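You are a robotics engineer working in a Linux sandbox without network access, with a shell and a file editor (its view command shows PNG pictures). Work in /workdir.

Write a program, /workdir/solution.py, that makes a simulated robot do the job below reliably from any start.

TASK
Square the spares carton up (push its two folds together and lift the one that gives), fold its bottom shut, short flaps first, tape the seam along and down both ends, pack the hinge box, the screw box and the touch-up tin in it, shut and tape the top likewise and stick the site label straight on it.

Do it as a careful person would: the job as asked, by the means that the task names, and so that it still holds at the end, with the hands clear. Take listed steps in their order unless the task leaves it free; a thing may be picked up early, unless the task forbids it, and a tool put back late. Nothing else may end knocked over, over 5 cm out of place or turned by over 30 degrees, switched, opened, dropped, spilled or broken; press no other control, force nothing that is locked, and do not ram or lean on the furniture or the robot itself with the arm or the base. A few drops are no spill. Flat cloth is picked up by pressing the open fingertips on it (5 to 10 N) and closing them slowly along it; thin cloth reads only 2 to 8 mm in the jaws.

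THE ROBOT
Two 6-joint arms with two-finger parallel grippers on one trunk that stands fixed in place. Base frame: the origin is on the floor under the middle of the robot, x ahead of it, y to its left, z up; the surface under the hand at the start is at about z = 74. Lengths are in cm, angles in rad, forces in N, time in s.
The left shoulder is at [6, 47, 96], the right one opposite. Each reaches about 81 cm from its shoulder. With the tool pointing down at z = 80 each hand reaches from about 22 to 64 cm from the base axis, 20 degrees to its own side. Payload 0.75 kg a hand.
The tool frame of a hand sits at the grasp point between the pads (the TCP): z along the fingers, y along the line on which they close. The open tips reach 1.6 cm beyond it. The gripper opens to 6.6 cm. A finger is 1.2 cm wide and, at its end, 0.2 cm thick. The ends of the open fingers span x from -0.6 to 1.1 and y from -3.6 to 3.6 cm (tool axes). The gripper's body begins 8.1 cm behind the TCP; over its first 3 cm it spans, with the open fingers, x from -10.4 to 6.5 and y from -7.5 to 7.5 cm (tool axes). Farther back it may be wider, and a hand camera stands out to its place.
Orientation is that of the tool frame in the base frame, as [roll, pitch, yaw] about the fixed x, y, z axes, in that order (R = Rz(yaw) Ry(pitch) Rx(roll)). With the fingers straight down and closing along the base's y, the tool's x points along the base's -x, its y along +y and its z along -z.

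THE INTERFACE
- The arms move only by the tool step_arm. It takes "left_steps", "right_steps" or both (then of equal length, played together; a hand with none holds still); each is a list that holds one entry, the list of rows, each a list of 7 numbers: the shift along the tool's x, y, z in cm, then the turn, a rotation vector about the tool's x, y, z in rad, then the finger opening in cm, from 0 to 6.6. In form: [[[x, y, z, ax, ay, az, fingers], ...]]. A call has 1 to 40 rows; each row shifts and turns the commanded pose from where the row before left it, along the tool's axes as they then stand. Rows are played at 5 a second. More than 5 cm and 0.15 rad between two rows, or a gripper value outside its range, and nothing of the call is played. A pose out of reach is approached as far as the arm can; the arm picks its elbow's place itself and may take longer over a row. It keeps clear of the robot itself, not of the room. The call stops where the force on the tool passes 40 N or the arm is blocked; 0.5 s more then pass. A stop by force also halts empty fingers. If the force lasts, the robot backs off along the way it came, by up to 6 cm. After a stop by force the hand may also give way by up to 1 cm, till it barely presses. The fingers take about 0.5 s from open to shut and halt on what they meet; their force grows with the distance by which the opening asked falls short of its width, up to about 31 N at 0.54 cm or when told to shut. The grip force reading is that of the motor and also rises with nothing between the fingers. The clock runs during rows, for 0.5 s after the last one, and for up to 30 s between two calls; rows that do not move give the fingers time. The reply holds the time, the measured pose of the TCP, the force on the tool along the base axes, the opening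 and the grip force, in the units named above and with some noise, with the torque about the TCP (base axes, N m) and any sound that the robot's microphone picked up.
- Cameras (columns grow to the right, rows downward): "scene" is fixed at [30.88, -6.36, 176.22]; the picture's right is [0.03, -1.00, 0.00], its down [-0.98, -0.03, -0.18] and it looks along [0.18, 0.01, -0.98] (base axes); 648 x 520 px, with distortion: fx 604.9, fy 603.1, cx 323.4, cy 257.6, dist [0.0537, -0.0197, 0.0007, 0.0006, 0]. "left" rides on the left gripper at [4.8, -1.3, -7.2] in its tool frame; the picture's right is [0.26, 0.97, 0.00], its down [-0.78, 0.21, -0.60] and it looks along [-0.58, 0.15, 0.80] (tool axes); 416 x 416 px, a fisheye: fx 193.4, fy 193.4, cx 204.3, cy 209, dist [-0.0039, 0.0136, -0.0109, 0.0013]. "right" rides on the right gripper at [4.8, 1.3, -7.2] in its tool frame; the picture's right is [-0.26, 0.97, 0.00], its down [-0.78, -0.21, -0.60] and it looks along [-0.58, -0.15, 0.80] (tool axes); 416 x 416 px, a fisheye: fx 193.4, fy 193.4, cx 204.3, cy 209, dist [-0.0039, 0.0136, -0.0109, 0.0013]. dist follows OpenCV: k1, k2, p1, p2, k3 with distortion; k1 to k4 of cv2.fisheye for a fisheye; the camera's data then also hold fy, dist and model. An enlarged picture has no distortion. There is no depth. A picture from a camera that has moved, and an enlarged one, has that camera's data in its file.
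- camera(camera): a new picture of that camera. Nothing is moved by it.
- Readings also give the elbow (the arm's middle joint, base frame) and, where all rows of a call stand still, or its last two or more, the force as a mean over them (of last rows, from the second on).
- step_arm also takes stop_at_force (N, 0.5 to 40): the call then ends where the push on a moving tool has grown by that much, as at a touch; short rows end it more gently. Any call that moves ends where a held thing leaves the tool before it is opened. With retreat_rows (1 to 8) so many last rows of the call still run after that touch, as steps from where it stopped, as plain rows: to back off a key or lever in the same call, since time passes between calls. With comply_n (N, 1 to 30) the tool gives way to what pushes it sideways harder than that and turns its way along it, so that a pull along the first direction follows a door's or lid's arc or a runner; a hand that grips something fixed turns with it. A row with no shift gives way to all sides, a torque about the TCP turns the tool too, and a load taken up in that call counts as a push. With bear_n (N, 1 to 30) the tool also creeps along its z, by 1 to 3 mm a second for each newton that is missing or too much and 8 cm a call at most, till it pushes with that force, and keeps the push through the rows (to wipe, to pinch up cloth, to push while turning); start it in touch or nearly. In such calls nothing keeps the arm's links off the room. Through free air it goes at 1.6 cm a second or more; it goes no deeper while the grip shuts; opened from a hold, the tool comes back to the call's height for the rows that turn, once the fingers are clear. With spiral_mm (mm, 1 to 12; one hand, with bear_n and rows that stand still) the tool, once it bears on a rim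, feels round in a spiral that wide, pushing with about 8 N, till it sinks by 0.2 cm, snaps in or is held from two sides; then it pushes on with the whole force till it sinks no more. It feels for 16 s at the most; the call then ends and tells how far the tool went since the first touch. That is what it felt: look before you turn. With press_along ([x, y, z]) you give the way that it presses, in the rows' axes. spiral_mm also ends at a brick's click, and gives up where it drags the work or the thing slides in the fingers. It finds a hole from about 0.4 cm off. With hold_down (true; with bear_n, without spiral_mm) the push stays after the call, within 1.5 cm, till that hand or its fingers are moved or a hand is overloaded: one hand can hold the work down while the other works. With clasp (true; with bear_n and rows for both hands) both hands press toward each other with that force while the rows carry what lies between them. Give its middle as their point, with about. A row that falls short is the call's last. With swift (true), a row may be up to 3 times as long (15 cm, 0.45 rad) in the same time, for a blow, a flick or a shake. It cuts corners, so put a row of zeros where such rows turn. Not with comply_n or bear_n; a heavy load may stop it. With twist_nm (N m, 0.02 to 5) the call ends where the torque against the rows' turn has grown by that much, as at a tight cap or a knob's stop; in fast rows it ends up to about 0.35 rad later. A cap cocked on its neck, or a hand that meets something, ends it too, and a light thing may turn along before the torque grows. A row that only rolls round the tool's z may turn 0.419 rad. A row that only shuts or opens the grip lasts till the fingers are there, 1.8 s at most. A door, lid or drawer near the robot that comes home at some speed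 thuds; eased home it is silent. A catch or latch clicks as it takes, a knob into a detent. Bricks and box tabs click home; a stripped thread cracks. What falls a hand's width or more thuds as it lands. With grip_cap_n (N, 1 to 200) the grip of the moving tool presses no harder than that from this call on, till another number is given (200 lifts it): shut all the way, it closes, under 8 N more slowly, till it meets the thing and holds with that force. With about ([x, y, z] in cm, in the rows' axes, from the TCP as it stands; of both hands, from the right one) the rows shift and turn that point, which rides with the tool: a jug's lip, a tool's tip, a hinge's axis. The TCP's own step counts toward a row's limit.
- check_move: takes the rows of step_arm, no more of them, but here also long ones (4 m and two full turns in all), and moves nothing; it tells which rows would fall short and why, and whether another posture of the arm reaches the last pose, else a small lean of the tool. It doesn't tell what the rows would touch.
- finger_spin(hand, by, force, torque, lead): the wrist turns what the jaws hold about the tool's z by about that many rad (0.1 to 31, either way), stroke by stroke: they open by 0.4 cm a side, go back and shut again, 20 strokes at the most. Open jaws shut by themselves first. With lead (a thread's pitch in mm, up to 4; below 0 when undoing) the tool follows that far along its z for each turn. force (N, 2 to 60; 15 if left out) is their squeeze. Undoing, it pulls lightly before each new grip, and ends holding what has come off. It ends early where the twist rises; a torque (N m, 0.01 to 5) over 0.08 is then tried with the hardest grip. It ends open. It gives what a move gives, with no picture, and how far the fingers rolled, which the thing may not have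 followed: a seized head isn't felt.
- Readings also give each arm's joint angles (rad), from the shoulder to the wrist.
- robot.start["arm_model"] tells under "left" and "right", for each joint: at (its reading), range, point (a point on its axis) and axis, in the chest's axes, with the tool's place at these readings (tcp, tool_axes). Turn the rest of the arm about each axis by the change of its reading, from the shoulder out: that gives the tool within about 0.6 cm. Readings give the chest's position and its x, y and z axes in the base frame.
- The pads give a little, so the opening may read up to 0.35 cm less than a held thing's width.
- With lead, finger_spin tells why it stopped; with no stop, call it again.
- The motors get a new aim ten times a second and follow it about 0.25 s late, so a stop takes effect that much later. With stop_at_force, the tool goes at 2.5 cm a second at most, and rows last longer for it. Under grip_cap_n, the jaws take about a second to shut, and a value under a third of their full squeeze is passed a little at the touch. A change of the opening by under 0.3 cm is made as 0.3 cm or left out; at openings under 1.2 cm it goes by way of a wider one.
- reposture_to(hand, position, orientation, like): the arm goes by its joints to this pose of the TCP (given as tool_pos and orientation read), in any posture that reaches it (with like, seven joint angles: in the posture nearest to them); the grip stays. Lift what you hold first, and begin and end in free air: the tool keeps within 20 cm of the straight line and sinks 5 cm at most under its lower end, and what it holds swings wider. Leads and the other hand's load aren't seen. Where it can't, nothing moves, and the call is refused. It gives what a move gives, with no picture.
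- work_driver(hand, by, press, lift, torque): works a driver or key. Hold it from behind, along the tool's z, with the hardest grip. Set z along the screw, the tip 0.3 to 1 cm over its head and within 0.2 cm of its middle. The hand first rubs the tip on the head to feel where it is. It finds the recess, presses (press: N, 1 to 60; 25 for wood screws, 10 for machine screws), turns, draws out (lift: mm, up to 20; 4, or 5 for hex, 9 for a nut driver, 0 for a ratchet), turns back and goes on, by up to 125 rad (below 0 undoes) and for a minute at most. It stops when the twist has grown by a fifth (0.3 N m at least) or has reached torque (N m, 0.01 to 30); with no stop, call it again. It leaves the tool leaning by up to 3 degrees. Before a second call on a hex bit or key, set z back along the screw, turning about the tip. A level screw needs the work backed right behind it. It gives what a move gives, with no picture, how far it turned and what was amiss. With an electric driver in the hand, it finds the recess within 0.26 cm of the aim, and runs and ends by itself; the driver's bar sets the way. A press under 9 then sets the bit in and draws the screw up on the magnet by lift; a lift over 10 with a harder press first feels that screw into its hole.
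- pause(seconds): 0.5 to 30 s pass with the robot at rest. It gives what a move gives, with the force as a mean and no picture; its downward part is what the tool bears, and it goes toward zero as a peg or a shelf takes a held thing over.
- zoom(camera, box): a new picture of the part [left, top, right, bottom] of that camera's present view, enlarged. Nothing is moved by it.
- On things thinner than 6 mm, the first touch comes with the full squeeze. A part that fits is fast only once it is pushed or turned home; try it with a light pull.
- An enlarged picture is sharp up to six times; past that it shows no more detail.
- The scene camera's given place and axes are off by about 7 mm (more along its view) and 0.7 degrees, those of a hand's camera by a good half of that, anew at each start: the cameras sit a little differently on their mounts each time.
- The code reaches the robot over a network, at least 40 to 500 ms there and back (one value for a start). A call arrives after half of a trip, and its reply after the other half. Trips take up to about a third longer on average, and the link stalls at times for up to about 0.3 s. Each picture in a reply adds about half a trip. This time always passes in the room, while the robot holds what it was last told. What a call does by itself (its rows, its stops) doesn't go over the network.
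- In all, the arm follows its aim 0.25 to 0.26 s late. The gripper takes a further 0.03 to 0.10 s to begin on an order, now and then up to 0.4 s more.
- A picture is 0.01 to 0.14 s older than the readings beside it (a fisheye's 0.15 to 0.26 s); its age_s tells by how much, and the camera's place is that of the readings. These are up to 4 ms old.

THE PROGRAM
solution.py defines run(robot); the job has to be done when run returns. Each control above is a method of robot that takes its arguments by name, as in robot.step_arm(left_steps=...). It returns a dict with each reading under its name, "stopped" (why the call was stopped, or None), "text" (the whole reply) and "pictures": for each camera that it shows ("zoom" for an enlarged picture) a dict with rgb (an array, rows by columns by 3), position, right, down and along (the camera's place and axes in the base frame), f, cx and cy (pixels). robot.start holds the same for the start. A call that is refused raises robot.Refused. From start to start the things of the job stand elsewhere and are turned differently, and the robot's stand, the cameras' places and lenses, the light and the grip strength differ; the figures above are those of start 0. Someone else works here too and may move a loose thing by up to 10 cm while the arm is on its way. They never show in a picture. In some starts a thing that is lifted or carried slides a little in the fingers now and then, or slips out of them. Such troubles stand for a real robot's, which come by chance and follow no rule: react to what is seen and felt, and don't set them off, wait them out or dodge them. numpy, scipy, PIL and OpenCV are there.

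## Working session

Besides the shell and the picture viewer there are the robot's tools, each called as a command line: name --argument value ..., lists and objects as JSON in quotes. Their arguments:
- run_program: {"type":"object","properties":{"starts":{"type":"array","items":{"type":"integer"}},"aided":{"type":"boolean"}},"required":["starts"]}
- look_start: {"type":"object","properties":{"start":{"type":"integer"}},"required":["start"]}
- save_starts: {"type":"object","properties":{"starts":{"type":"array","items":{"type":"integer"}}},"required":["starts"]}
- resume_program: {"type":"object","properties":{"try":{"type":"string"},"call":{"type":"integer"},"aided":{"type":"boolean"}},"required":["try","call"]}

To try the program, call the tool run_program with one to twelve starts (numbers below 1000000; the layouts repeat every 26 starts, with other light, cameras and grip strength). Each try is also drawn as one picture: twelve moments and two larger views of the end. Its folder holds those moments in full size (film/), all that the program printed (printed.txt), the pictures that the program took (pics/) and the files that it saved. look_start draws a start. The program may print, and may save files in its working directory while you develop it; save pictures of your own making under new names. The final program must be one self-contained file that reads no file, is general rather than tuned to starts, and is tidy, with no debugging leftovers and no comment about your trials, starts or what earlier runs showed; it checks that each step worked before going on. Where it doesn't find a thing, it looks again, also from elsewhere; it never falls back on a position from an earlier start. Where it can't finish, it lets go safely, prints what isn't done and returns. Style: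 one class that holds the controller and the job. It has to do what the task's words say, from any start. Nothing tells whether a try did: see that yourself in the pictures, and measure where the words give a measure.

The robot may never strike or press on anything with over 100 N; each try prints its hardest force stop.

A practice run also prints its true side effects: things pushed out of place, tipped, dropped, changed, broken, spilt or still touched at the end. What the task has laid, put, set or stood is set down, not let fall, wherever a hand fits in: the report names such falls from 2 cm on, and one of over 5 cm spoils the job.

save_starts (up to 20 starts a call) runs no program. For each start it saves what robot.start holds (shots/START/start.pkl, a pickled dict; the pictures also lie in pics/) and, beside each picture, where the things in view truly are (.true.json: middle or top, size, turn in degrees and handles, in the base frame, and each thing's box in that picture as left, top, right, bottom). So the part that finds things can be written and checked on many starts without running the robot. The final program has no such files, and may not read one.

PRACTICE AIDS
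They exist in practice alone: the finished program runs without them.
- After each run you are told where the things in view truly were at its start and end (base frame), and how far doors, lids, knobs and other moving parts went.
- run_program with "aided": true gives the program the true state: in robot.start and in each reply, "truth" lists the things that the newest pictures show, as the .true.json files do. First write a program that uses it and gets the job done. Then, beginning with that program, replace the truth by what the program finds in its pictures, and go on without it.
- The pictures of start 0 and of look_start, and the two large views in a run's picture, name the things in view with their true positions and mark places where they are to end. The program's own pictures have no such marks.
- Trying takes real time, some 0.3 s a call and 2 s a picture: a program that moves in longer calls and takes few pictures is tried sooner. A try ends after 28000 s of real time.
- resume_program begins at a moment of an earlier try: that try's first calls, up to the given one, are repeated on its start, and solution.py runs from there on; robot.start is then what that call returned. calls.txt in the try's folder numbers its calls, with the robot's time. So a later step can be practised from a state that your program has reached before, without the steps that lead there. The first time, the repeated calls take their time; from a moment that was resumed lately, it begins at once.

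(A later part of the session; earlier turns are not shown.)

```bash
cd /workdir/src; cat 40_motion.py 50_seeing.py
```

```text
class Packer:
    """Drives the two soft arms in true space, looks at the work and does the job."""

    def __init__(self, robot):
        self.robot, self.now = robot, robot.start
        self.errors = {'left': np.zeros(18), 'right': np.zeros(18), 'scene': np.zeros(6), 'known': np.zeros(6)}
        self.q = {h: self.joints(h) for h in HANDS}
        self.sent = {h: pose(self.reading(h)[:3, 3], DOWN) for h in HANDS}
        self.jaw = {h: 6.6 for h in HANDS}
        self.trail = {h: np.zeros(6) for h in HANDS}
        self.push = {h: np.zeros(3) for h in HANDS}
        self.load = {h: NO_LOAD for h in HANDS}
        self.obstacles, self.planned = dict(STAND), {}
        self.grey, self.spots, self.stations = {}, {}, {}
        self.edges, self.zone, self.grip_on_gun = None, np.zeros((0, 4)), None
        self.state, self.possible, self.in_hand, self.latest, self.heard = 'flat', (), None, [], []
        self.rest = dict.fromkeys(HANDS, REST)

    # ------------------------------------------------------------ readings

    def call(self, name, **arguments):
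        try:
            reply = getattr(self.robot, name)(**arguments)
        except self.robot.Refused as refusal:
            raise RuntimeError(f'{name} was refused: {refusal}')
        if 'left_tool_pos' in reply:
            self.now = reply
        self.heard += re.findall(r'\w+', ' '.join(re.findall('heard: (.*)', reply['text'])))
        return reply

    def reading(self, hand):
        return pose(self.now[hand + '_tool_pos'], Rotation.from_euler('xyz', self.now[hand + '_orientation']).as_matrix())

    def motors(self, hand):
        rough = np.delete(self.now[hand + '_joint angles'], 2)
        return ik_near(hand, self.reading(hand), rough)[0] if abs(rough[4]) > 0.1 and rough[2] > 0.3 else rough

    def joints(self, hand):
        return self.motors(hand) + self.errors[hand][:6]

    def place(self, hand, q):
        return footing(hand, self.errors[hand]) @ fk(hand, q)

    def tool(self, hand):
        return self.place(hand, self.joints(hand))

    def aim(self, hand):
        return self.place(hand, self.q[hand])

    def width(self, hand):
        return self.now[hand + '_gripper_width']

    # ------------------------------------------------------------ moving

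    def room(self, hand, q):
        """How far the nearest joint is from its stop."""
        motors = q - self.errors[hand][:6]
        return min((motors - LIMITS[:, 0]).min(), (LIMITS[:, 1] - motors).min())

    def posture(self, hand, T, flipped=False, near=None):
        T = inv(footing(hand, self.errors[hand])) @ T
        q, spare = ik(hand, T, flipped) if near is None else ik_near(hand, T, near)
        if spare < 0.3 or self.room(hand, q) < 0.03:
            raise RuntimeError(f'the {hand} hand cannot reach {T[:3, 3].round()}')
        return q

    def rows(self, keys, pushes, speed):
        """For each hand, rows of joint angles and push that run through its key poses (straight) or key postures."""
        paths = {h: [np.r_[self.q[h], self.push[h]]] for h in keys}
        for i in range(max(map(len, keys.values()))):
            count, excess = 1, 2
            while excess > 1.001:
                parts, excess = {}, 0
                for h in keys:
                    goal, q, push = keys[h][min(i, len(keys[h]) - 1)], paths[h][-1][:6], paths[h][-1][6:]
                    qs = [q]
                    for t in np.arange(1, count + 1) / count:
                        qs.append(q + (goal - q) * t if goal.ndim == 1 else self.posture(h, blend(self.place(h, q), goal, t), near=qs[-1]))
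                    final = fk(h, qs[-1])[:3, :3].T @ pushes[h][min(i, len(pushes[h]) - 1)] if h in pushes else push
                    parts[h] = np.hstack([qs, np.linspace(push, final, count + 1)])[1:]
                    excess = max(excess, norm(final - push) / count / 2.5)
                    for a, b in zip(qs, qs[1:]):
                        step, turn = apart(fk(h, a), fk(h, b))
                        excess = max(excess, step / min(speed / 5, 3.8), turn / min(speed / 60, 0.115), np.abs(b - a).max() / 0.2)
                if count > 300:
                    raise RuntimeError('a path runs through a singular posture')
                count = max(count + 1, math.ceil(count * excess))
            for h in keys:
                paths[h] += list(parts[h])
        return paths

    def order(self, hand, row, change):
        """The pose to ask for so that the soft arm comes to rest at the row's joint angles with the row's push."""
        q, load = row[:6], self.load[hand]
        self.trail[hand] = np.clip(self.trail[hand] + change[:6] / 0.003, -1, 1)
        down = TRAIL_DOWN + np.eye(6)[1] * 0.028 * max(0.0, math.sin(q[1] + CRANK + 0.1))
        friction = self.trail[hand] * np.where(self.trail[hand] > 0, TRAIL_UP, down)
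        bend = give(hand, q, row[6:], load['point']) + give(hand, q, load['weight'] * fk(hand, q)[2, :3], load['middle'])
        return fk(hand, q - self.errors[hand][:6] + bend + friction)

    def move(self, left=None, right=None, speed=18.0, jaws=None, push=None, wait=0, **options):
        """Moves through poses or postures; push gives the force that each hand is to exert at each of them."""
        keys = {h: [k] if isinstance(k, np.ndarray) else list(k) for h, k in zip(HANDS, (left, right)) if k is not None}
        pushes = {h: np.atleast_2d(force) for h, force in (push or {}).items()}
        for h in [*(jaws or {}), *pushes]:
            keys.setdefault(h, [self.q[h]])
        paths = {h: path + path[-1:] * wait for h, path in self.rows(keys, pushes, speed).items()}
        self.jaw.update(jaws or {})
        total = min(map(len, paths.values())) - 1
        for first in range(0, total, 40):
            last = min(total, first + 40)
            orders, steps = {h: [self.sent[h]] for h in paths}, {h + '_steps': [[]] for h in paths}
            for (h, path), i in itertools.product(paths.items(), range(first, last)):
                A, B = orders[h][-1], self.order(h, path[i + 1], path[i + 1] - path[i])
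                step, turn = apart(A, B)
                orders[h].append(blend(A, B, 1 / max(1, step / 4.95, turn / 0.149)))
                D = inv(A) @ orders[h][-1]
                steps[h + '_steps'][0].append(np.r_[D[:3, 3], rotvec(D[:3, :3]), self.jaw[h]].tolist())
            reply = self.call('step_arm', **steps, **options)
            if reply['stopped'] or 'out of reach' in reply['text']:
                self.catch_up(reply['text'], orders)
                raise RuntimeError('a move ended early: ' + (reply['stopped'] or 'out of reach'))
            for h, path in paths.items():
                self.sent[h], self.q[h], self.push[h] = orders[h][-1], path[last][:6], path[last][6:]

    def catch_up(self, text, orders):
        """Finds out where the commands stand after a call that ended early."""
        for h in HANDS:
            here = self.reading(h)
            if 'now the measured one' in text:
                self.sent[h] = here
            elif h in orders:
                way = [blend(A, B, t) for A, B in zip(orders[h], orders[h][1:]) for t in np.linspace(0, 1, 11)]
                self.sent[h] = min(way, key=lambda T: np.dot(apart(T, here), (1, 3)))
            else:
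                continue
            self.q[h], self.push[h] = self.joints(h), np.zeros(3)

    def grip(self, hands, width, **options):
        self.move(jaws={h: width for h in hands}, wait=3, **options)

    def relax(self, *hands):
        self.move(push={h: np.zeros(3) for h in hands})

    def settle(self, *hands):
        """In free air: takes what the hands are off their aim out of the moves that follow."""
        for h in hands:
            self.sent[h] = self.reading(h) @ inv(fk(h, self.q[h] - self.errors[h][:6])) @ self.sent[h]

    def reposture(self, hand, q):
        """Goes by the joints, as a wrist has to in order to flip over."""
        motors = q - self.errors[hand][:6]
        T = fk(hand, motors)
        reply = self.call('reposture_to', hand=hand, position=T[:3, 3].tolist(), like=np.insert(motors, 2, 0).tolist(),
                          orientation=Rotation.from_matrix(T[:3, :3]).as_euler('xyz').tolist())
        if reply['stopped']:
            self.catch_up(reply['text'], {hand: [self.reading(hand)] * 2})
            raise RuntimeError('a move ended early: ' + reply['stopped'])
        self.sent[hand], self.q[hand] = T, q

    # ------------------------------------------------------------ finding a free way

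    def balls(self, hand, q, jaw=None, load=None):
        T, elbow, wrist = links(hand, q)
        own = np.vstack([hand_balls(hand, self.jaw[hand] if jaw is None else jaw), (load or self.load[hand])['balls']])
        forearm = np.column_stack([np.linspace(wrist, elbow, 8), np.full(8, 3.6)])
        return carried(footing(hand, self.errors[hand]), np.vstack([carried(T, own), forearm]))

    def route(self, hand, goal, jaw, margin=2.5):
        """Postures up to the goal that keep clear of everything known, less so only near a tight start or end."""
        start, other = self.q[hand], self.balls(OTHER[hand], self.q[OTHER[hand]])
        low, high = LIMITS.T + self.errors[hand][:6] + [[0.1], [-0.1]]
        (low if goal[4] > 0 else high)[4] = math.copysign(0.25, goal[4])

        def body(q):
            return self.balls(hand, q, jaw)

        def distances(balls):
            return np.array([gap_between(balls, other)] + [gap(balls, o) for o in self.obstacles.values()])

        def dip(q):
            return abs(fk(hand, q)[2, 2])

        load, ends = self.load[hand], [(body(q), distances(body(q)) - 0.25) for q in (start, goal)]
        steepest, weakest = max(load['dip'], dip(start) + 0.04, dip(goal) + 0.04), min(0, strength(hand, start, load['weight']))

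        def free(q):
            balls = body(q)
            need = np.min([slack + 0.2 * norm((balls - end)[:, :3]).max() for end, slack in ends], axis=0)
            return np.all(distances(balls) >= np.minimum(need, margin)) and strength(hand, q, load['weight']) > weakest and dip(q) <= steepest

        def clear(a, b):
            count = math.ceil((norm((body(a) - body(b))[:, :3]).max() + 5 * np.abs(a - b).max()) / 1.5) + 1
            return all(free(a + (b - a) * i / count) for i in sorted(range(1, count + 1), key=lambda i: i * 0.618 % 1))

        def tree(q):
            T = fk(hand, q)
            ways = [[q]]
            for step in (-4 * T[:3, 2], -8 * T[:3, 2], 6 * Z, 12 * Z, 22 * Z, 8 * Z - 5 * T[:3, 2],
                         8 * unit(shoulder(hand) - T[:3, 3]) - 8 * T[:3, 2]):
                out, spare = ik_near(hand, shifted(T, step), q)
                if spare > 1 and np.all(out > low) and np.all(out < high) and clear(q, out):
                    ways.append([q, out])
            return ways

        def shortcut(way):
            if len(way) == 1:
                return []
            i = next(i for i in range(len(way) - 1, 0, -1) if i == 1 or clear(way[0], way[i]))
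            return [way[i]] + shortcut(way[i:])

        if clear(start, goal):
            return [goal]
        trees, random = (tree(start), tree(goal)), np.random.default_rng(0)
        for a, b in sorted(itertools.product(*trees), key=lambda pair: np.abs(pair[0][-1] - pair[1][-1]) @ SWEEP):
            if clear(a[-1], b[-1]):
                return shortcut(a + b[::-1])
        for i in range(1500):
            aim = np.clip(start + random.random() * (goal - start) + random.normal(0, 0.25 + i / 1500, 6), low, high)
            way = min(trees[i % 2], key=lambda w: np.abs(w[-1] - aim) @ SWEEP)
            new = way[-1] + (aim - way[-1]) * min(1, 25 / (np.abs(way[-1] - aim) @ SWEEP))
            if clear(way[-1], new):
                trees[i % 2].append(way + [new])
                for rest in sorted(trees[1 - i % 2], key=lambda w: np.abs(w[-1] - new) @ SWEEP)[:2]:
                    if clear(new, rest[-1]):
                        return shortcut((way + [new] + rest[::-1])[::-1 if i % 2 else 1])
        raise RuntimeError(f'no free way for the {hand} hand')

    def travel(self, hand, goal, jaw=None, **options):
        """Goes through free air to a pose or posture, round all that is known."""
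        goal = goal if goal.ndim == 1 else self.posture(hand, goal)
        jaw = self.jaw[hand] if jaw is None else jaw
        if goal[4] * self.q[hand][4] < 0:
            roll, bend = (goal + self.q[hand])[[3, 5]] / 2, 0.3 * np.sign(goal[4])
            self.travel(hand, np.array([0.35, -0.6, 2.1, roll[0], -bend, roll[1]]), jaw)
            self.reposture(hand, np.array([0.35, -0.6, 2.1, roll[0], bend, roll[1]]))
        self.move(**{hand: self.route(hand, goal, max(jaw, self.jaw[hand]))}, jaws={hand: jaw}, wait=1, **options)
        self.settle(hand)


    # ------------------------------------------------------------ looking

    def view(self, camera, picture):
        """A picture with what is needed to measure in it."""
        if camera not in self.grey:
            self.grey[camera] = table_grey(picture)
        arms = [self.balls(h, self.joints(h), self.width(h)) for h in HANDS if h != camera]
        if camera in HANDS:
            arms.append(carried(self.tool(camera), finger_balls(self.width(camera)) * [1, 1, 1, 1.35]))
        view = {'camera': camera, 'picture': picture, 'image': balanced(picture, self.grey[camera]),
                'arms': np.vstack(arms), 'mount': camera_pose(picture)}
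        if camera in HANDS:
            view.update(motors=self.motors(camera), mount=inv(self.reading(camera)) @ view['mount'])
        return view

    def look(self, camera):
        return self.view(camera, self.call('camera', camera=camera)['pictures'][camera])

    def looks(self, name):
        """Views by the scene camera and by each empty hand that is near the thing."""
        near = [h for h in HANDS if self.load[h] is NO_LOAD and norm(self.aim(h)[:2, 3] - self.spots[name][:2]) < 42]
        self.latest = [self.look(camera) for camera in (*near, 'scene')]
        return self.latest

    def eye(self, view, error=None):
        """Where the camera of a view truly was."""
        camera = view['camera']
        error = self.errors[camera] if error is None else error
        T = view['mount'] @ offset(error[-6:])
        return footing(camera, error) @ fk(camera, view['motors'] + error[:6]) @ T if camera in HANDS else T

    def overhead(self, views, points, names):
        """The maps of the named colours at these points, blended from all views, and the weight that each view has at each point."""
        sums, weights = dict.fromkeys(names, 0), []
        for view in views:
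            eye = self.eye(view)
            maps, way = colours(view, project(view['picture'], eye, points)), eye[:3, 3] - points
            weight = maps['known'] * ramp(way[..., 2] / norm(way), 0.55, 0.9) * (way @ eye[:3, 2] < 0)
            weights.append(np.float32(weight * ~hidden(eye[:3, 3], points, view['arms']) * np.minimum(view['picture']['f'] / norm(way), 10)))
            for c in names:
                sums[c] = sums[c] + (maps[c].T * weights[-1].T).T
        return {c: np.float32(sums[c].T / (sum(weights).T + 0.05)).T for c in names}, np.array(weights)

    def table_edge(self, views, points, contrast):
        """The first row of these points on the table's plane at which the table ends in a straight line, or the view does."""
        maps, weights = self.overhead(views, points, ['rgb'])
        usable = (weights.sum(axis=0) > 1) & (np.abs(app(inv(placed(self.spots['flat'])), points) + 8.5 * Y) > (16, 23, 1)).any(axis=-1)
        change = np.ma.masked_array(maps['rgb'][4:] - maps['rgb'][:-4], np.dstack([~(usable[4:] & usable[:-4])] * 3))
        strength = norm(np.ma.median(change, axis=1).filled(1))
        return points[3 + np.argmax(np.r_[strength, 1] > contrast), 0]

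    def seam(self, view, rim):
        """The dark line between the long flaps: how plain it is, how far it lies off the rim's middle and how far it is turned."""
        best, across = (0, 0, 0), np.arange(-50, 51) * 0.06
        maps, weights = self.overhead([view], app(rim, grid(np.arange(-44, 45) / 4, across, 0)), ['rgb', 'card'])
        light = maps['rgb'].mean(axis=2) + 0.05
        beside, card = (np.minimum(np.roll(a, 7, 1), np.roll(a, -7, 1)) for a in (light, maps['card'] * (weights[0] > 0.3)))
        groove = np.clip(1 - light / beside, 0, 0.5) * card
        for turn in np.arange(-7, 7.1, 0.25):
            line = sum(np.roll(row, -round((i - 44) / 4 * sin(turn) / 0.06)) for i, row in enumerate(groove)) / 4
            best = max(best, (line.max() - np.median(line), across[line.argmax()], turn))
        return best

    def match(self, views, name, spot, reach, turns):
        """The best match of a thing within reach (cm) of a spot and at these turns from it: its score, up to 1, and its spot."""
        parts = shape(name, spot)
        height = max(p[1][2, 3] for p in parts)
        radius = max(norm(p[1][:2, 3] - spot[:2]) + norm(p[2]) for p in parts) + 2
        step = max(0.3, radius / 50)
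        inner, outer = (np.arange(-int(r / step), int(r / step) + 1) * step for r in (radius, radius + reach))
        maps, weights = self.overhead(views, grid(spot[0] + outer, spot[1] + outer, height), {p[0] for p in parts} - {'any'})
        unseen = np.float32(0.35 * ramp(weights.sum(axis=0), 0.5, 0))
        origin = np.average([self.eye(view)[:3, 3] for view in views], axis=0, weights=weights.sum(axis=(1, 2)) + 1e-9)
        best = (-1, spot)
        for turn in turns:
            turned = np.r_[spot[:2], spot[2] + turn, spot[3:]]
            seen, score = cast(origin, grid(spot[0] + inner, spot[1] + inner, height), shape(name, turned)), 0
            for colour, values in maps.items():
                inside = seen == colour
                around = (cv2.blur(np.float32(inside), (9, 9)) > 0.1) & ~inside & (seen != 'any')
                template = np.float32(inside / max(1, inside.sum()) - around / max(1, around.sum()))
                score = score + cv2.matchTemplate(values + unseen, template, cv2.TM_CCORR) / len(maps)
            where = np.array(np.unravel_index(score.argmax(), score.shape))
            if score.max() > best[0]:
                best = (float(score.max()), np.r_[turned[:2] + (where - (len(score) - 1) / 2) * step, turned[2:]])
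        return best

    def fit(self, views, spots, reaches, calibrate=False):
        """Moves the things (and the cameras' and joints' errors) till their outlines lie on those in the views.

        Gives the spots, and for each thing the share of its outline that the better views show there.
        """
        state = {name: np.array(spot, float) for name, spot in spots.items()}
        prior = {name: (spot.copy(), spread(spot)) for name, spot in state.items()}
        for camera in {view['camera'] for view in views} if calibrate else ():
            state[camera] = self.errors[camera].copy()
            prior[camera] = (0, ERROR_SPREAD[camera in HANDS])
        ends = np.cumsum([0] + [len(x) for x in state.values()])
        columns = {key: slice(a, b) for key, a, b in zip(state, ends, ends[1:])}
        for reach in reaches:
            bodies = {name: [shape(name, state[name] + d) for d in nudges(prior[name][1])] for name in spots}
            slopes, misses, noise, shares = [], [], [], {name: [0.0] for name in spots}
            for view in views:
                camera, picture = view['camera'], view['picture']
                eyes = [self.eye(view, state[camera] + d) for d in nudges(prior[camera][1])] if calibrate else [self.eye(view)]
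                for name, body in bodies.items():
                    index, local, found, normal, count = outline(view, eyes[0], body[0], reach)
                    if len(index) < 4:
                        continue
                    points = [placed_points(parts, index, local) for parts in body]
                    slope = np.zeros((len(index), ends[-1]))
                    for key, pairs in ((name, [(eyes[0], p) for p in points]), (camera, [(e, points[0]) for e in eyes])):
                        miss = np.column_stack([((project(picture, *pair) - found) * normal).sum(axis=1) for pair in pairs])
                        if key in columns:
                            slope[:, columns[key]] = (miss[:, 1:] - miss[:, :1]) / NUDGE
                    pixel = norm(points[0] - eyes[0][:3, 3]) / picture['f']
                    slopes.append(slope), misses.append(miss[:, 0]), noise.append(np.hypot(0.4, max(0.06, reach / 5) / pixel))
                    shares[name].append((np.abs(miss[:, 0]) < np.hypot(0.8, 0.2 / pixel)).sum() / max(count, 20))
            if not slopes:
                return spots, dict.fromkeys(spots, 0.0)
            noise = np.concatenate(noise)
            slope, miss = np.vstack(slopes) / noise[:, None], np.concatenate(misses) / noise
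            drift, step = np.concatenate([(state[key] - prior[key][0]) / prior[key][1] for key in state]), np.zeros(ends[-1])
            for _ in range(8):
                weighted = slope.T / (1 + (miss + slope @ step) ** 2) / 6
                step = -np.linalg.solve(weighted @ slope + np.eye(ends[-1]), weighted @ miss + drift)
            for key in state:
                state[key] += step[columns[key]] * prior[key][1]
        for camera in state.keys() - spots.keys():
            if camera in HANDS:
                self.q[camera] = self.q[camera] + (state[camera] - self.errors[camera])[:6]
            self.errors[camera] = state[camera]
        return {name: state[name] for name in spots}, {name: sorted(found)[-1 - len(found) // 5] for name, found in shares.items()}
```

```bash
cd /workdir/src; cat 55_finding.py 30_vision.py dry.py fake.py x_job.py; cat dryall.sh st.sh
```

```text
    # ------------------------------------------------------------ finding the things

    def note(self, name, spot):
        self.spots[name] = np.array(spot, float)
        self.obstacles['carton' if name in CARTON else name] = bulk(name, spot)
        if name in CARTON:
            self.state = name

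    def seek(self, name, views, reach=12, search=False):
        """Looks for a thing where it was last seen, then within reach (cm) of there; gives how well it fits, and where."""
        def fitted(guess):
            spots, shares = self.fit(views, {name: guess}, (2, 1.2, 0.7, 0.4, 0.3))
            return shares[name], spots[name]
        result = (0, None) if search else fitted(self.spots[name])
        if result[0] > 0.8:
            return result
        guess = self.match(views, name, self.spots[name], reach, TURNS.get(name, range(-24, 25, 6)))[1]
        return max(result, fitted(guess), key=lambda pair: pair[0])

    def find(self, name, views, reach=12, search=False):
        share, spot = self.seek(name, views, reach, search)
        if share > 0.4:
            self.note(name, spot)
        return share > 0.4

    def identify(self):
        """Finds the carton, and with that in which of its possible states it is."""
        views = self.looks(self.state)
        share, spot, state = max(((*self.seek(state, views), state) for state in self.possible or [self.state]), key=lambda fit: fit[0])
        if share > 0.5:
            self.note(state, spot)
        else:
            self.locate(state)
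        self.possible = ()
        return state

    def withdraw(self, *hands):
        for hand in hands or HANDS:
            if np.abs(self.q[hand] - self.rest[hand]).max() > 0.1:
                self.travel(hand, self.rest[hand], speed=25)

    def resting(self, hand, camera):
        """A posture to wait in, in which the arm hides little of the bench from a camera at this place."""
        bench = grid(np.arange(26, 60, 2), np.arange(-34, 20, 2), TABLE + 8)
        postures = [REST + [turn, lean, -lean, 0, 0, 0] for lean in (0, -0.3) for turn in (0, -0.4, -0.8, 0.3)]
        return min(postures, key=lambda q: hidden(camera, bench, self.balls(hand, q) + [0, 0, 0, 1.5]).mean() + 0.03 * norm(q - REST))

    def above(self, hand, place):
        """The pose from which a hand's camera looks down on a place, past its fingers."""
        way = (place - shoulder(hand)) * [1, 1, 0]
        wrist = shoulder(hand) + np.clip(norm(way) - 4, 24, 45) * unit(way) + 33 * Z
        return back(pose(wrist, axes(place - wrist, -way)), -HAND)

    def locate(self, name, guess=None, reach=12):
        """Finds a thing from where the hands are or, failing that, with a hand's camera over it."""
        if guess is not None:
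            self.note(name, guess)
        if not self.find(name, self.looks(name), reach):
            hand = 'left' if self.spots[name][1] > -5 and not self.push['left'].any() or self.load['right']['weight'] else 'right'
            self.withdraw(hand)
            scene = self.look('scene')
            self.travel(hand, self.above(hand, placed(self.spots[name])[:3, 3]))
            if not self.find(name, [scene, self.look(hand)], 2 * reach):
                raise RuntimeError(f'the {name} {"carton " * (name in CARTON)}is not to be seen')
        return self.spots[name]

    def confirm(self, colour, points, complaint):
        """Makes sure that the latest views show this colour at most of those points that they can see."""
        maps, weights = self.overhead(self.latest, np.array([points]), [colour])
        if weights.max() > 1 and np.average(maps[colour], weights=weights.sum(axis=0)) < 0.35:
            raise RuntimeError(complaint)

    def approach(self, name, script, camera=None):
        """Plays a script's first, free steps, following the thing if it has been moved meanwhile; gives the script as it then stands.

        If a hand's camera is named, that alone is used, and the script is aimed by it.
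        """
        for _ in range(4):
            before, steps = self.spots[name], script()
            hands = [hand for step in steps[:2] for hand in HANDS if step.get('free') and hand in step]
            self.play(steps, 0, len(hands))
            if self.find(name, [self.look(camera)] if camera else self.looks(name)) and change(self.spots[name], before) < 1.5:
                self.note(name, self.spots[name] if camera else before)
                return script()
            self.withdraw(*hands)
            if change(self.locate(name, before), before) < 1:
                return script()
        raise RuntimeError('the work does not keep still')

    def sights(self, hand, target):
        """Postures, as unlike as can be, from which a hand's camera sees the target."""
        found, random = [], np.random.default_rng(0)
        heading, other = math.degrees(math.atan2(*(target - shoulder(hand))[1::-1])), self.balls(OTHER[hand], self.q[OTHER[hand]])
        for _ in range(600):
            wrist = shoulder(hand) + Rz(heading + random.uniform(-35, 35)) @ [random.uniform(28, 56), 0, random.uniform(4, 30)]
            R = axes(target - wrist, -Rz(heading)[:, 0]) @ Rz(random.uniform(-100, 100)) @ Ry(random.uniform(-5, 30)) @ Rx(random.uniform(-25, 25))
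            q, spare = ik(hand, pose(wrist + HAND * R[:, 2], R))
            if spare > 2 and self.room(hand, q) > 0.3 and q[4] > 0.4:
                balls = self.balls(hand, q)
                if min(gap(balls, obstacle) for obstacle in self.obstacles.values()) > 3 and gap_between(balls, other) > 5:
                    found.append(q)
        chosen = [self.q[hand]]
        for _ in range(9):
            chosen.append(max(found, key=lambda q: norm((q - np.array(chosen)) * [2, 2, 2, 1, 1.5, 0.7]).min()))
        for i in range(1, 9):
            chosen[i:] = sorted(chosen[i:], key=lambda q: np.abs(q - chosen[i - 1]).max())
        return chosen[1:]

    def survey(self):
        """Looks at the bench from many sides, to find all things and how far the joints and cameras are off."""
        self.obstacles['unknown'] = block(pose([60, 0, 78]), [200, 200, 12]) + block(pose([80, -15, 90]), [40, 80, 26])
        self.spots = {name: np.array(middle, float) for name, (middle, _) in SEARCH.items()}
        camera = np.array(self.robot.start['pictures']['scene']['position'])
        self.obstacles['camera'] = block(pose(camera), [8, 8, 8])
        self.rest = {hand: self.resting(hand, camera) for hand in HANDS}
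        self.withdraw()
        views = [self.look('scene')]
        if not self.find('flat', views, SEARCH['flat'][1], True):
            self.locate('flat')
        first = self.spots['flat']
        for hand in HANDS:
            for q in self.sights(hand, app(placed(first), [0, -8.5, 1])):
                self.travel(hand, q, speed=25)
                views.append(self.look(hand))
            for x, y in ((42, 22), (50, 32)) if hand == 'left' else ((48, -52),):
                self.travel(hand, pose([x, y, 100], DOWN @ Ry(10)), speed=25)
                views.append(self.look(hand))
            self.withdraw(hand)
        if norm((self.locate('flat') - first) * [1, 1, 0.3]) > 0.5:
            raise RuntimeError('the carton was moved during the survey')
        spots, shares = self.fit(views, {'flat': first}, (5, 4, 3, 2, 1.2, 0.7, 0.4), calibrate=True)
        if shares['flat'] < 0.3:
            raise RuntimeError('the views do not agree')
        self.note('flat', spots['flat'])
        for name in ('label', 'gun', *GOODS):
            if not self.find(name, views, SEARCH[name][1], True):
                self.locate(name, reach=SEARCH[name][1])
        things = {name: self.spots[name] for name in ('flat', 'label', 'gun', *GOODS)}
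        for name, spot in self.fit(views, things, (0.7, 0.4, 0.3), calibrate=True)[0].items():
            self.note(name, spot)
        self.note('leaflet', self.match(views, 'leaflet', self.spots['leaflet'], SEARCH['leaflet'][1], TURNS['leaflet'])[1])
        front = self.table_edge(views, grid(np.arange(39, 19, -0.25), np.arange(-60, 30, 0.5), TABLE), 0.07)[0]
        left = self.table_edge(views, grid(np.arange(front + 2, 72, 0.5), np.arange(24, 50, 0.25), TABLE).swapaxes(0, 1), 0.2)[1]
        self.edges = (front, left)
        del self.obstacles['unknown']
# ---------------------------------------------------------------- pictures

def camera_pose(picture):
    R = Rotation.from_matrix(np.column_stack([picture['right'], picture['down'], picture['along']]))
    return pose(picture['position'], R.as_matrix())


def project(picture, eye, points):
    """The pixels at which a camera at the pose eye sees these points."""
    d = (np.asarray(points, float) - eye[:3, 3]) @ eye[:3, :3]
    x, y, z = d[..., 0], d[..., 1], d[..., 2]
    if picture.get('model') == 'fisheye':
        r = np.hypot(x, y) + 1e-9
        angle = np.arctan2(r, z)
        scale = angle * np.polyval([*picture['dist'][::-1], 1], np.minimum(angle, 1.3) ** 2) / r
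        x, y = x * scale, y * scale
    else:
        x, y = x / z, y / z
        k1, k2, p1, p2, k3 = picture.get('dist', np.zeros(5))
        r2 = np.minimum(x * x + y * y, 1.5)
        scale = 1 + r2 * (k1 + r2 * (k2 + r2 * k3))
        x, y = x * scale + 2 * p1 * x * y + p2 * (r2 + 2 * x * x), y * scale + 2 * p2 * x * y + p1 * (r2 + 2 * y * y)
    return np.stack([picture['cx'] + picture['f'] * x, picture['cy'] + picture.get('fy', picture['f']) * y], axis=-1)


def sample(image, pixels):
    """The image's values at these pixels, 0 outside it."""
    pixels = np.float32(pixels)
    return cv2.remap(image, pixels[..., 0], pixels[..., 1], cv2.INTER_LINEAR)


def grid(xs, ys, z):
    return np.stack([*np.meshgrid(xs, ys, indexing='ij'), np.full((len(xs), len(ys)), float(z))], axis=-1)


def ramp(value, low, high):
    return np.clip((value - low) / (high - low), 0, 1)


def table_grey(picture):
    points = grid(np.arange(36, 75), np.arange(-62, 40), TABLE)
    rgb = sample(picture['rgb'], project(picture, camera_pose(picture), points)).reshape(-1, 3) + 1.0
    light = rgb.mean(axis=1)
    plain = (np.abs(rgb[:, 0] - rgb[:, 2]) < 0.34 * light) & (light > 0.55 * np.percentile(light[light > 2], 80))
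    return np.float32(np.median(rgb[plain], axis=0))


def colours(view, pixels):
    """How well a view fits each of the things' colours at these pixels, from 0 to 1."""
    values = sample(view['image'], pixels)
    rgb, known = values[..., :3], values[..., 3]
    r, g, b = rgb.transpose(2, 0, 1) + 0.03
    warm, rosy, light = (r - b) / (r + b), (r - g) / (r + g), rgb.mean(axis=2)
    card = ramp(warm, 0.12, 0.22) * ramp(warm, 0.56, 0.48) * ramp(rosy, 0.24, 0.18) * ramp(light, 0.1, 0.2)
    return {'card': card, 'face': card * ramp(light, 0.45, 0.75), 'lit card': card * ramp(light, 0.33, 0.55),
            'tape': ramp(warm, 0.38, 0.5),
            'orange': ramp(warm, 0.42, 0.55) * ramp(rosy, 0.42, 0.34),
            'red': ramp(rosy, 0.04, 0.14) * ramp(rosy / np.maximum(warm, 0.01), 0.6, 0.8),
            'blue': ramp(warm, -0.04, -0.16) * ramp(light, 0.15, 0.3),
            'green': ramp(rosy, -0.03, -0.08) * ramp(g - b, 0, 0.04),
            'white': ramp(light, 0.95, 1.25) * ramp(np.abs(warm), 0.2, 0.1),
            'pale': ramp(light, 0.55, 1.05),
            'plain': ramp(light, 0.45, 0.7) * ramp(warm, 0.26, 0.12),
            'paper': ramp(light + 3 * warm, 0.8, 1.4) * ramp(warm, 0.25, 0.15),
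            'dark': ramp(light, 0.7, 0.5) * ramp(np.abs(warm), 0.3, 0.2) * known,
            'known': known, 'rgb': rgb}


def balanced(picture, grey):
    """The picture in shares of the table's grey, with a fourth channel that tells where it shows anything."""
    rgb = cv2.GaussianBlur(np.float32(picture['rgb']), (0, 0), 0.7) / grey
    rows, columns = np.indices(rgb.shape[:2])
    known = (np.hypot(columns - picture['cx'], rows - picture['cy']) < 195) | (picture.get('model') != 'fisheye')
    return np.dstack([rgb, np.float32(known)])


def cast(origin, points, parts):
    """The colour that each ray from the origin through the points meets first, '' for none."""
    depth, first = np.full(points.shape[:-1], np.inf), np.full(points.shape[:-1], -1)
    for i, (_, frame, half, rounded) in enumerate(parts):
        start, way = app(inv(frame), origin) / half, (points - origin) @ frame[:3, :3] / half + 1e-9
        ends = (-1 - start) / way, (1 - start) / way
        near, far = np.minimum(*ends).max(axis=-1), np.maximum(*ends).min(axis=-1)
        hit = (0 < near) & (near < far) & (near < depth)
        if rounded:
            hit &= norm((start + near[..., None] * way)[..., :2]) < 1
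        depth[hit], first[hit] = near[hit], i
    return np.array([p[0] for p in parts] + [''])[first]


def hidden(origin, points, balls):
    """Whether one of the balls lies between the origin and each point."""
    way, covered = points - origin, np.zeros(points.shape[:-1], bool)
    distance = norm(way)
    for to, radius in zip(balls[:, :3] - origin, balls[:, 3]):
        along = way @ to / distance
        covered |= (along > math.sqrt(max(0, to @ to - radius ** 2))) & (along < distance + 1)
    return covered


def edge_points(half, rounded):
    """Points along a part's edges and the edges' directions, in its own frame and in half sizes."""
    if rounded:
        angles = np.linspace(0, 2 * math.pi, 32, endpoint=False)
        c, s = np.cos(angles), np.sin(angles)
        return np.column_stack([c, s, np.ones(32)]), np.column_stack([-s, c, np.zeros(32)])
    points, directions = [], []
    for axis in np.flatnonzero(half > 0.5):
        steps = np.linspace(-1, 1, int(5 * math.sqrt(half[axis])) + 4)[1:-1]
        for corner, step in itertools.product(itertools.product((-1, 1), repeat=2), steps):
            if half[2] > 0.05 or corner[1] > 0:
                points.append(np.insert(np.array(corner, float), axis, step))
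                directions.append(np.eye(3)[axis])
    return np.array(points), np.array(directions)


def placed_points(parts, index, local):
    frames, halves = (np.array([p[k] for p in parts])[index] for k in (1, 2))
    return np.einsum('nij,nj->ni', frames[:, :3, :3], local * halves) + frames[:, :3, 3]


def outline(view, eye, parts, reach):
    """Matches the outlines of a thing's colours with edges up to reach (cm) away in the picture.

    Gives the parts' numbers, points in their frames, the pixels found for them and the edges' normals there.
    """
    picture, origin = view['picture'], eye[:3, 3]
    marks = [(i, *edge_points(p[2], p[3])) for i, p in enumerate(parts) if p[0] in TRACED]
    index = np.concatenate([[i] * len(points) for i, points, _ in marks])
    local, directions = (np.vstack([m[k] for m in marks]) for k in (1, 2))
    points, colour = placed_points(parts, index, local), np.array([p[0] for p in parts])[index]
    directions = placed_points(parts, index, local + directions) - points
    directions /= norm(directions)[:, None]
    side = np.cross(directions, points - origin)
    side /= norm(side)[:, None] + 1e-9
    pixel = norm(points - origin) / picture['f']
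    offsets = np.column_stack([-2.5 * pixel, -0.2 * pixel, 0.2 * pixel, 2.5 * pixel])
    seen = cast(origin, points[:, None] + offsets[..., None] * side[:, None], parts)
    own = seen == colour[:, None]
    side[own[:, 3]] *= -1
    at = project(picture, eye, points)
    keep = (own[:, 0] == own[:, 1]) & (own[:, 1] != own[:, 2]) & (own[:, 2] == own[:, 3]) & (seen != 'any').all(axis=1)
    keep &= (colour != 'pale') | (seen == 'dark').any(axis=1)
    keep &= (sample(view['image'], at[None])[0, :, 3] > 0.9) & ~hidden(origin, points, view['arms'])
    if not keep.any():
        return index[keep], local[keep], at[keep], at[keep], 0
    index, local, points, colour, directions, side, at = (a[keep] for a in (index, local, points, colour, directions, side, at))
    normal = (project(picture, eye, points + 0.05 * directions) - at)[:, ::-1] * [1, -1]
    normal *= np.sign(((project(picture, eye, points + 0.05 * side) - at) * normal).sum(axis=1, keepdims=True)) / norm(normal)[:, None]
    span = np.maximum(reach / pixel[keep], 1.5)[:, None]
    steps = np.arange(-math.ceil(span.max()) - 3, math.ceil(span.max()) + 3.1, 0.5)
    maps = colours(view, at[:, None] + steps[:, None] * normal[:, None])
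    fits, dark, known = sum(maps[c] * (colour == c)[:, None] for c in set(colour)), maps['dark'], maps['known']
    drop = (fits[:, :-12] + fits[:, 3:-9] - fits[:, 9:-3] - fits[:, 12:]) / 2 * (known[:, 12:] > 0.9) * (np.abs(steps[6:-6]) <= span)
    trusted = (colour == 'pale') | (colour == 'card') & ~hidden(origin, points, view['arms'] * [1, 1, 1, 1.8])
    drop *= (np.minimum(dark[:, 12:], dark[:, 9:-3]) < 0.5) | trusted[:, None]
    best = (drop - 0.15 * np.abs(steps[6:-6]) / span).argmax(axis=1)
    found = at + steps[6:-6][best][:, None] * normal
    profile = sample(view['image'], found[:, None] + np.linspace(-2.5, 2.5, 11)[:, None] * normal[:, None])[..., :3]
    contrast = profile[:, :1] - profile[:, -1:]
    share = np.clip(((profile - profile[:, -1:]) * contrast).sum(axis=2) / ((contrast ** 2).sum(axis=2) + 1e-6), 0, 1)
    found += ((share.sum(axis=1) - 0.5) / 2 - 2.5)[:, None] * normal
    good = drop[np.arange(len(best)), best] > 0.35
    return index[good], local[good], found[good], normal[good], len(good)


TRACED = ('card', 'face', 'red', 'blue', 'green', 'pale', 'plain')

ERROR_SPREAD = (np.repeat([0.7, 1.2, 0.012], [2, 1, 3]),  # of the scene camera's place and axes
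                np.repeat([0.04, 0.4, 0.006, 0.001, 0.3, 0.5, 0.006], [6, 3, 2, 1, 2, 1, 3]))  # of an arm's joints, footing, camera
NUDGE = 0.001


def spread(spot):
    """How far each value of a spot may be off; a carton with all its flaps shut has a fixed shape."""
    return np.array([3, 3, 10, 1.5, 0.1, 0.1, 0.1, 0.1] if min(spot[4:], default=0) > 89 else [3.0, 3, 10, 6, 15, 15, 15, 15])[:len(spot)]


def nudges(spreads):
    return np.vstack([0 * spreads, NUDGE * np.diag(spreads)])

"""Whole job on a stand-in robot with perception stubbed: python3 dry.py LAYOUTS (uses ../solution.py dev build)."""
import sys,os,pickle,time,traceback,numpy as np
sys.path.insert(0,'/workdir/src'); import fake
LAY=pickle.load(open('/workdir/layouts.pkl','rb'))
src=compile(open('/workdir/solution.py').read(),'solution.py','exec')
for i in map(int,sys.argv[1:]):
    os.makedirs(f'/tmp/dry/{i}',exist_ok=True); os.chdir(f'/tmp/dry/{i}')
    if os.path.exists('log.txt'): os.remove('log.txt')
    G={'__name__':'solution'}; exec(src,G); Dev=G['Dev']; G['STIFFNESS']=G['STIFFNESS']*1e4; G['TRAIL_UP']=G['TRAIL_UP']*0; G['TRAIL_DOWN']=G['TRAIL_DOWN']*0
    class Dry(Dev):
        def survey(s):
            sp,(f,l)=LAY[i]
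            f=20.7 if i in (16,19) else 35.7 if i in (12,13,24) else 30.7 if i in (0,20,25) else 25.7
            if i==1: l=48
            s.edges=(f,l)
            for n,v in sp.items(): s.note(n,v)
            s.withdraw()
        def check_grip(s): pass
        def look(s,c): return {'camera':c}
        def seam(s,*a): return (0,0,0)
        def find(s,n,*a,**k): s.note(n,s.spots[n]); return True
        def call(s,name,**k):
            r=Dev.call(s,name,**k); s.heard+=['rip','snap']; return r
        def width(s,h):
            if s.jaw[h]>0: return s.jaw[h]
            f=sys._getframe(1)
            if f.f_code.co_name=='check_width': return G['GOODS'][f.f_locals['name']][1]
            return 2.2 if f.f_code.co_name=='take_gun' or s.load[h]['weight'] else 0.25
        def confirm(s,*a): pass
        def label_error(s,*a): return np.zeros(3)
    if os.path.exists('/workdir/src/dry_extra.py'): exec(open('/workdir/src/dry_extra.py').read())
    G['Dev']=Dry; G['STATE'],G['FIRST'],G['LAST'],G['PEEK']=None,0,99,False; G['print']=lambda *a,**k: print(*a,**k) if k else None
    f=fake.Fake(G,pickle.load(open(f'/workdir/shots/{i}/start.pkl','rb'))); t=time.time()
    G['run'](f)
    bad=[l.strip()[:230] for l in open('log.txt') if l.startswith(('FAILED','TROUBLE','  tight'))]
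    bad=list(dict.fromkeys(bad))
    print(i,round(f.t),'s cpu',round(time.time()-t),*['\n    '+x for x in bad],flush=True)
"""Stand-in robot that follows every command exactly (reach check only)."""
import sys,os,runpy,pickle,re,json,glob,numpy as np
def load():
    os.makedirs('/tmp/dry',exist_ok=True); os.chdir('/tmp/dry')
    if os.path.exists('log.txt'): os.remove('log.txt')
    G={'__name__':'solution'}; exec(compile(open('/workdir/solution.py').read(),'solution.py','exec'),G); return G
def truth(i):
    out={}
    for f in glob.glob(f'/workdir/shots/{i}/pics/*.true.json'):
        d=json.load(open(f))
        for t in (d if isinstance(d,list) else d.get('things',d)): out[t['name']]=t
    return list(out.values())
class Fake:
    class Refused(Exception): pass
    def __init__(s,G,now,sent=None,truth=()):
        s.G=G; s.now=now; s.truth=list(truth); Rot=G['Rotation']
        s.T=dict(sent) if sent else {h:G['pose'](now[h+'_tool_pos'],G['DOWN']) for h in G['HANDS']}
        s.q={h:np.delete(now[h+'_joint angles'],2) for h in s.T}; s.w={h:now[h+'_gripper_width'] for h in s.T}; s.t=0; s.start=s.reply(); s.low={}
    def reply(s):
        r=dict(s.now,stopped=None,text='',truth=s.truth,time=s.t); r.setdefault('pictures',{})
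        for h,T in s.T.items():
            r[h+'_tool_pos']=T[:3,3]; r[h+'_orientation']=s.G['Rotation'].from_matrix(T[:3,:3]).as_euler('xyz'); r[h+'_joint angles']=np.insert(s.q[h],2,0); r[h+'_gripper_width']=s.w[h]
        return r
    def step_arm(s,**k):
        G=s.G; n=0
        for h in s.T:
            rows=k.get(h+'_steps',[[]])[0]; n=max(n,len(rows))
            for row in rows:
                s.T[h]=s.T[h]@G['pose'](row[:3],G['rotation'](row[3:6])); s.q[h],sp=G['ik_near'](h,s.T[h],s.q[h]); s.w[h]=row[6]
                L=G['LIMITS']; m=min((s.q[h]-L[:,0]).min(),(L[:,1]-s.q[h]).min())
                s.low[h]=np.minimum(s.low.get(h,[99,99,99]),[sp,m,abs(s.q[h][4])])
        s.t+=n/5+0.5
        return s.reply()
    def reposture_to(s,hand,position,orientation,like):
        s.T[hand]=s.G['pose'](position,s.G['Rotation'].from_euler('xyz',orientation).as_matrix()); s.q[hand]=np.delete(like,2); return s.reply()
    def __getattr__(s,n): return lambda **k: dict(s.reply(),pictures={})
if __name__=='__main__':
    import time
    G=load()
    for i in map(int,sys.argv[1:]):
        f=Fake(G,pickle.load(open(f'/workdir/shots/{i}/start.pkl','rb')),truth=truth(i)); t=time.time()
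        try: G['run'](f); print(i,'ok',round(f.t),'s, cpu',round(time.time()-t),f.low)
        except Exception as e:
            import traceback; print(i,'FAIL',[(t.name,t.lineno) for t in traceback.extract_tb(e.__traceback__)][1:],repr(e))

REPLAN, PEEK = False, True


def run(robot):
    import traceback
    b = Dev(robot, STATE)
    if STATE and FIRST > 1 and REPLAN: b.plan(); log(b.stations)
    if STATE and STATE.endswith('t.pkl') and STATE[-6].isdigit(): b.fold_longs = lambda: b.__dict__.pop('fold_longs')
    try:
        b.work()
    except KeyboardInterrupt:
        pass
    except Exception as e:
        log('FAILED', repr(e), [(t.name, t.lineno) for t in traceback.extract_tb(e.__traceback__)][1:])


STATE, FIRST, LAST = None, 0, 99
#!/bin/bash
cd /workdir/src; export OMP_NUM_THREADS=1; a=(); b=(); n=0
for i in ${@:-$(seq 0 25)}; do ((n++%2)) && b+=($i) || a+=($i); done
timeout 560 python3 dry.py ${a[@]} >/tmp/o1 2>&1 & timeout 560 python3 dry.py ${b[@]} >/tmp/o2 2>&1; wait; cat /tmp/o1 /tmp/o2 | cut -c1-${W:-220}
#!/bin/bash
# st.sh RUN_DIR|- STATE_NAME FIRST LAST : build the dev program resuming from a saved state
cd /workdir/src; s=None; [ "$1" != - ] && s="'/workdir/runs/$1/$2.pkl'" && grep "^== $2 " ../runs/$1/log.txt
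sed -i "s|^STATE, FIRST, LAST = .*|STATE, FIRST, LAST = $s, $3, $4|" x_job.py; python3 mk.py x_job.py
```

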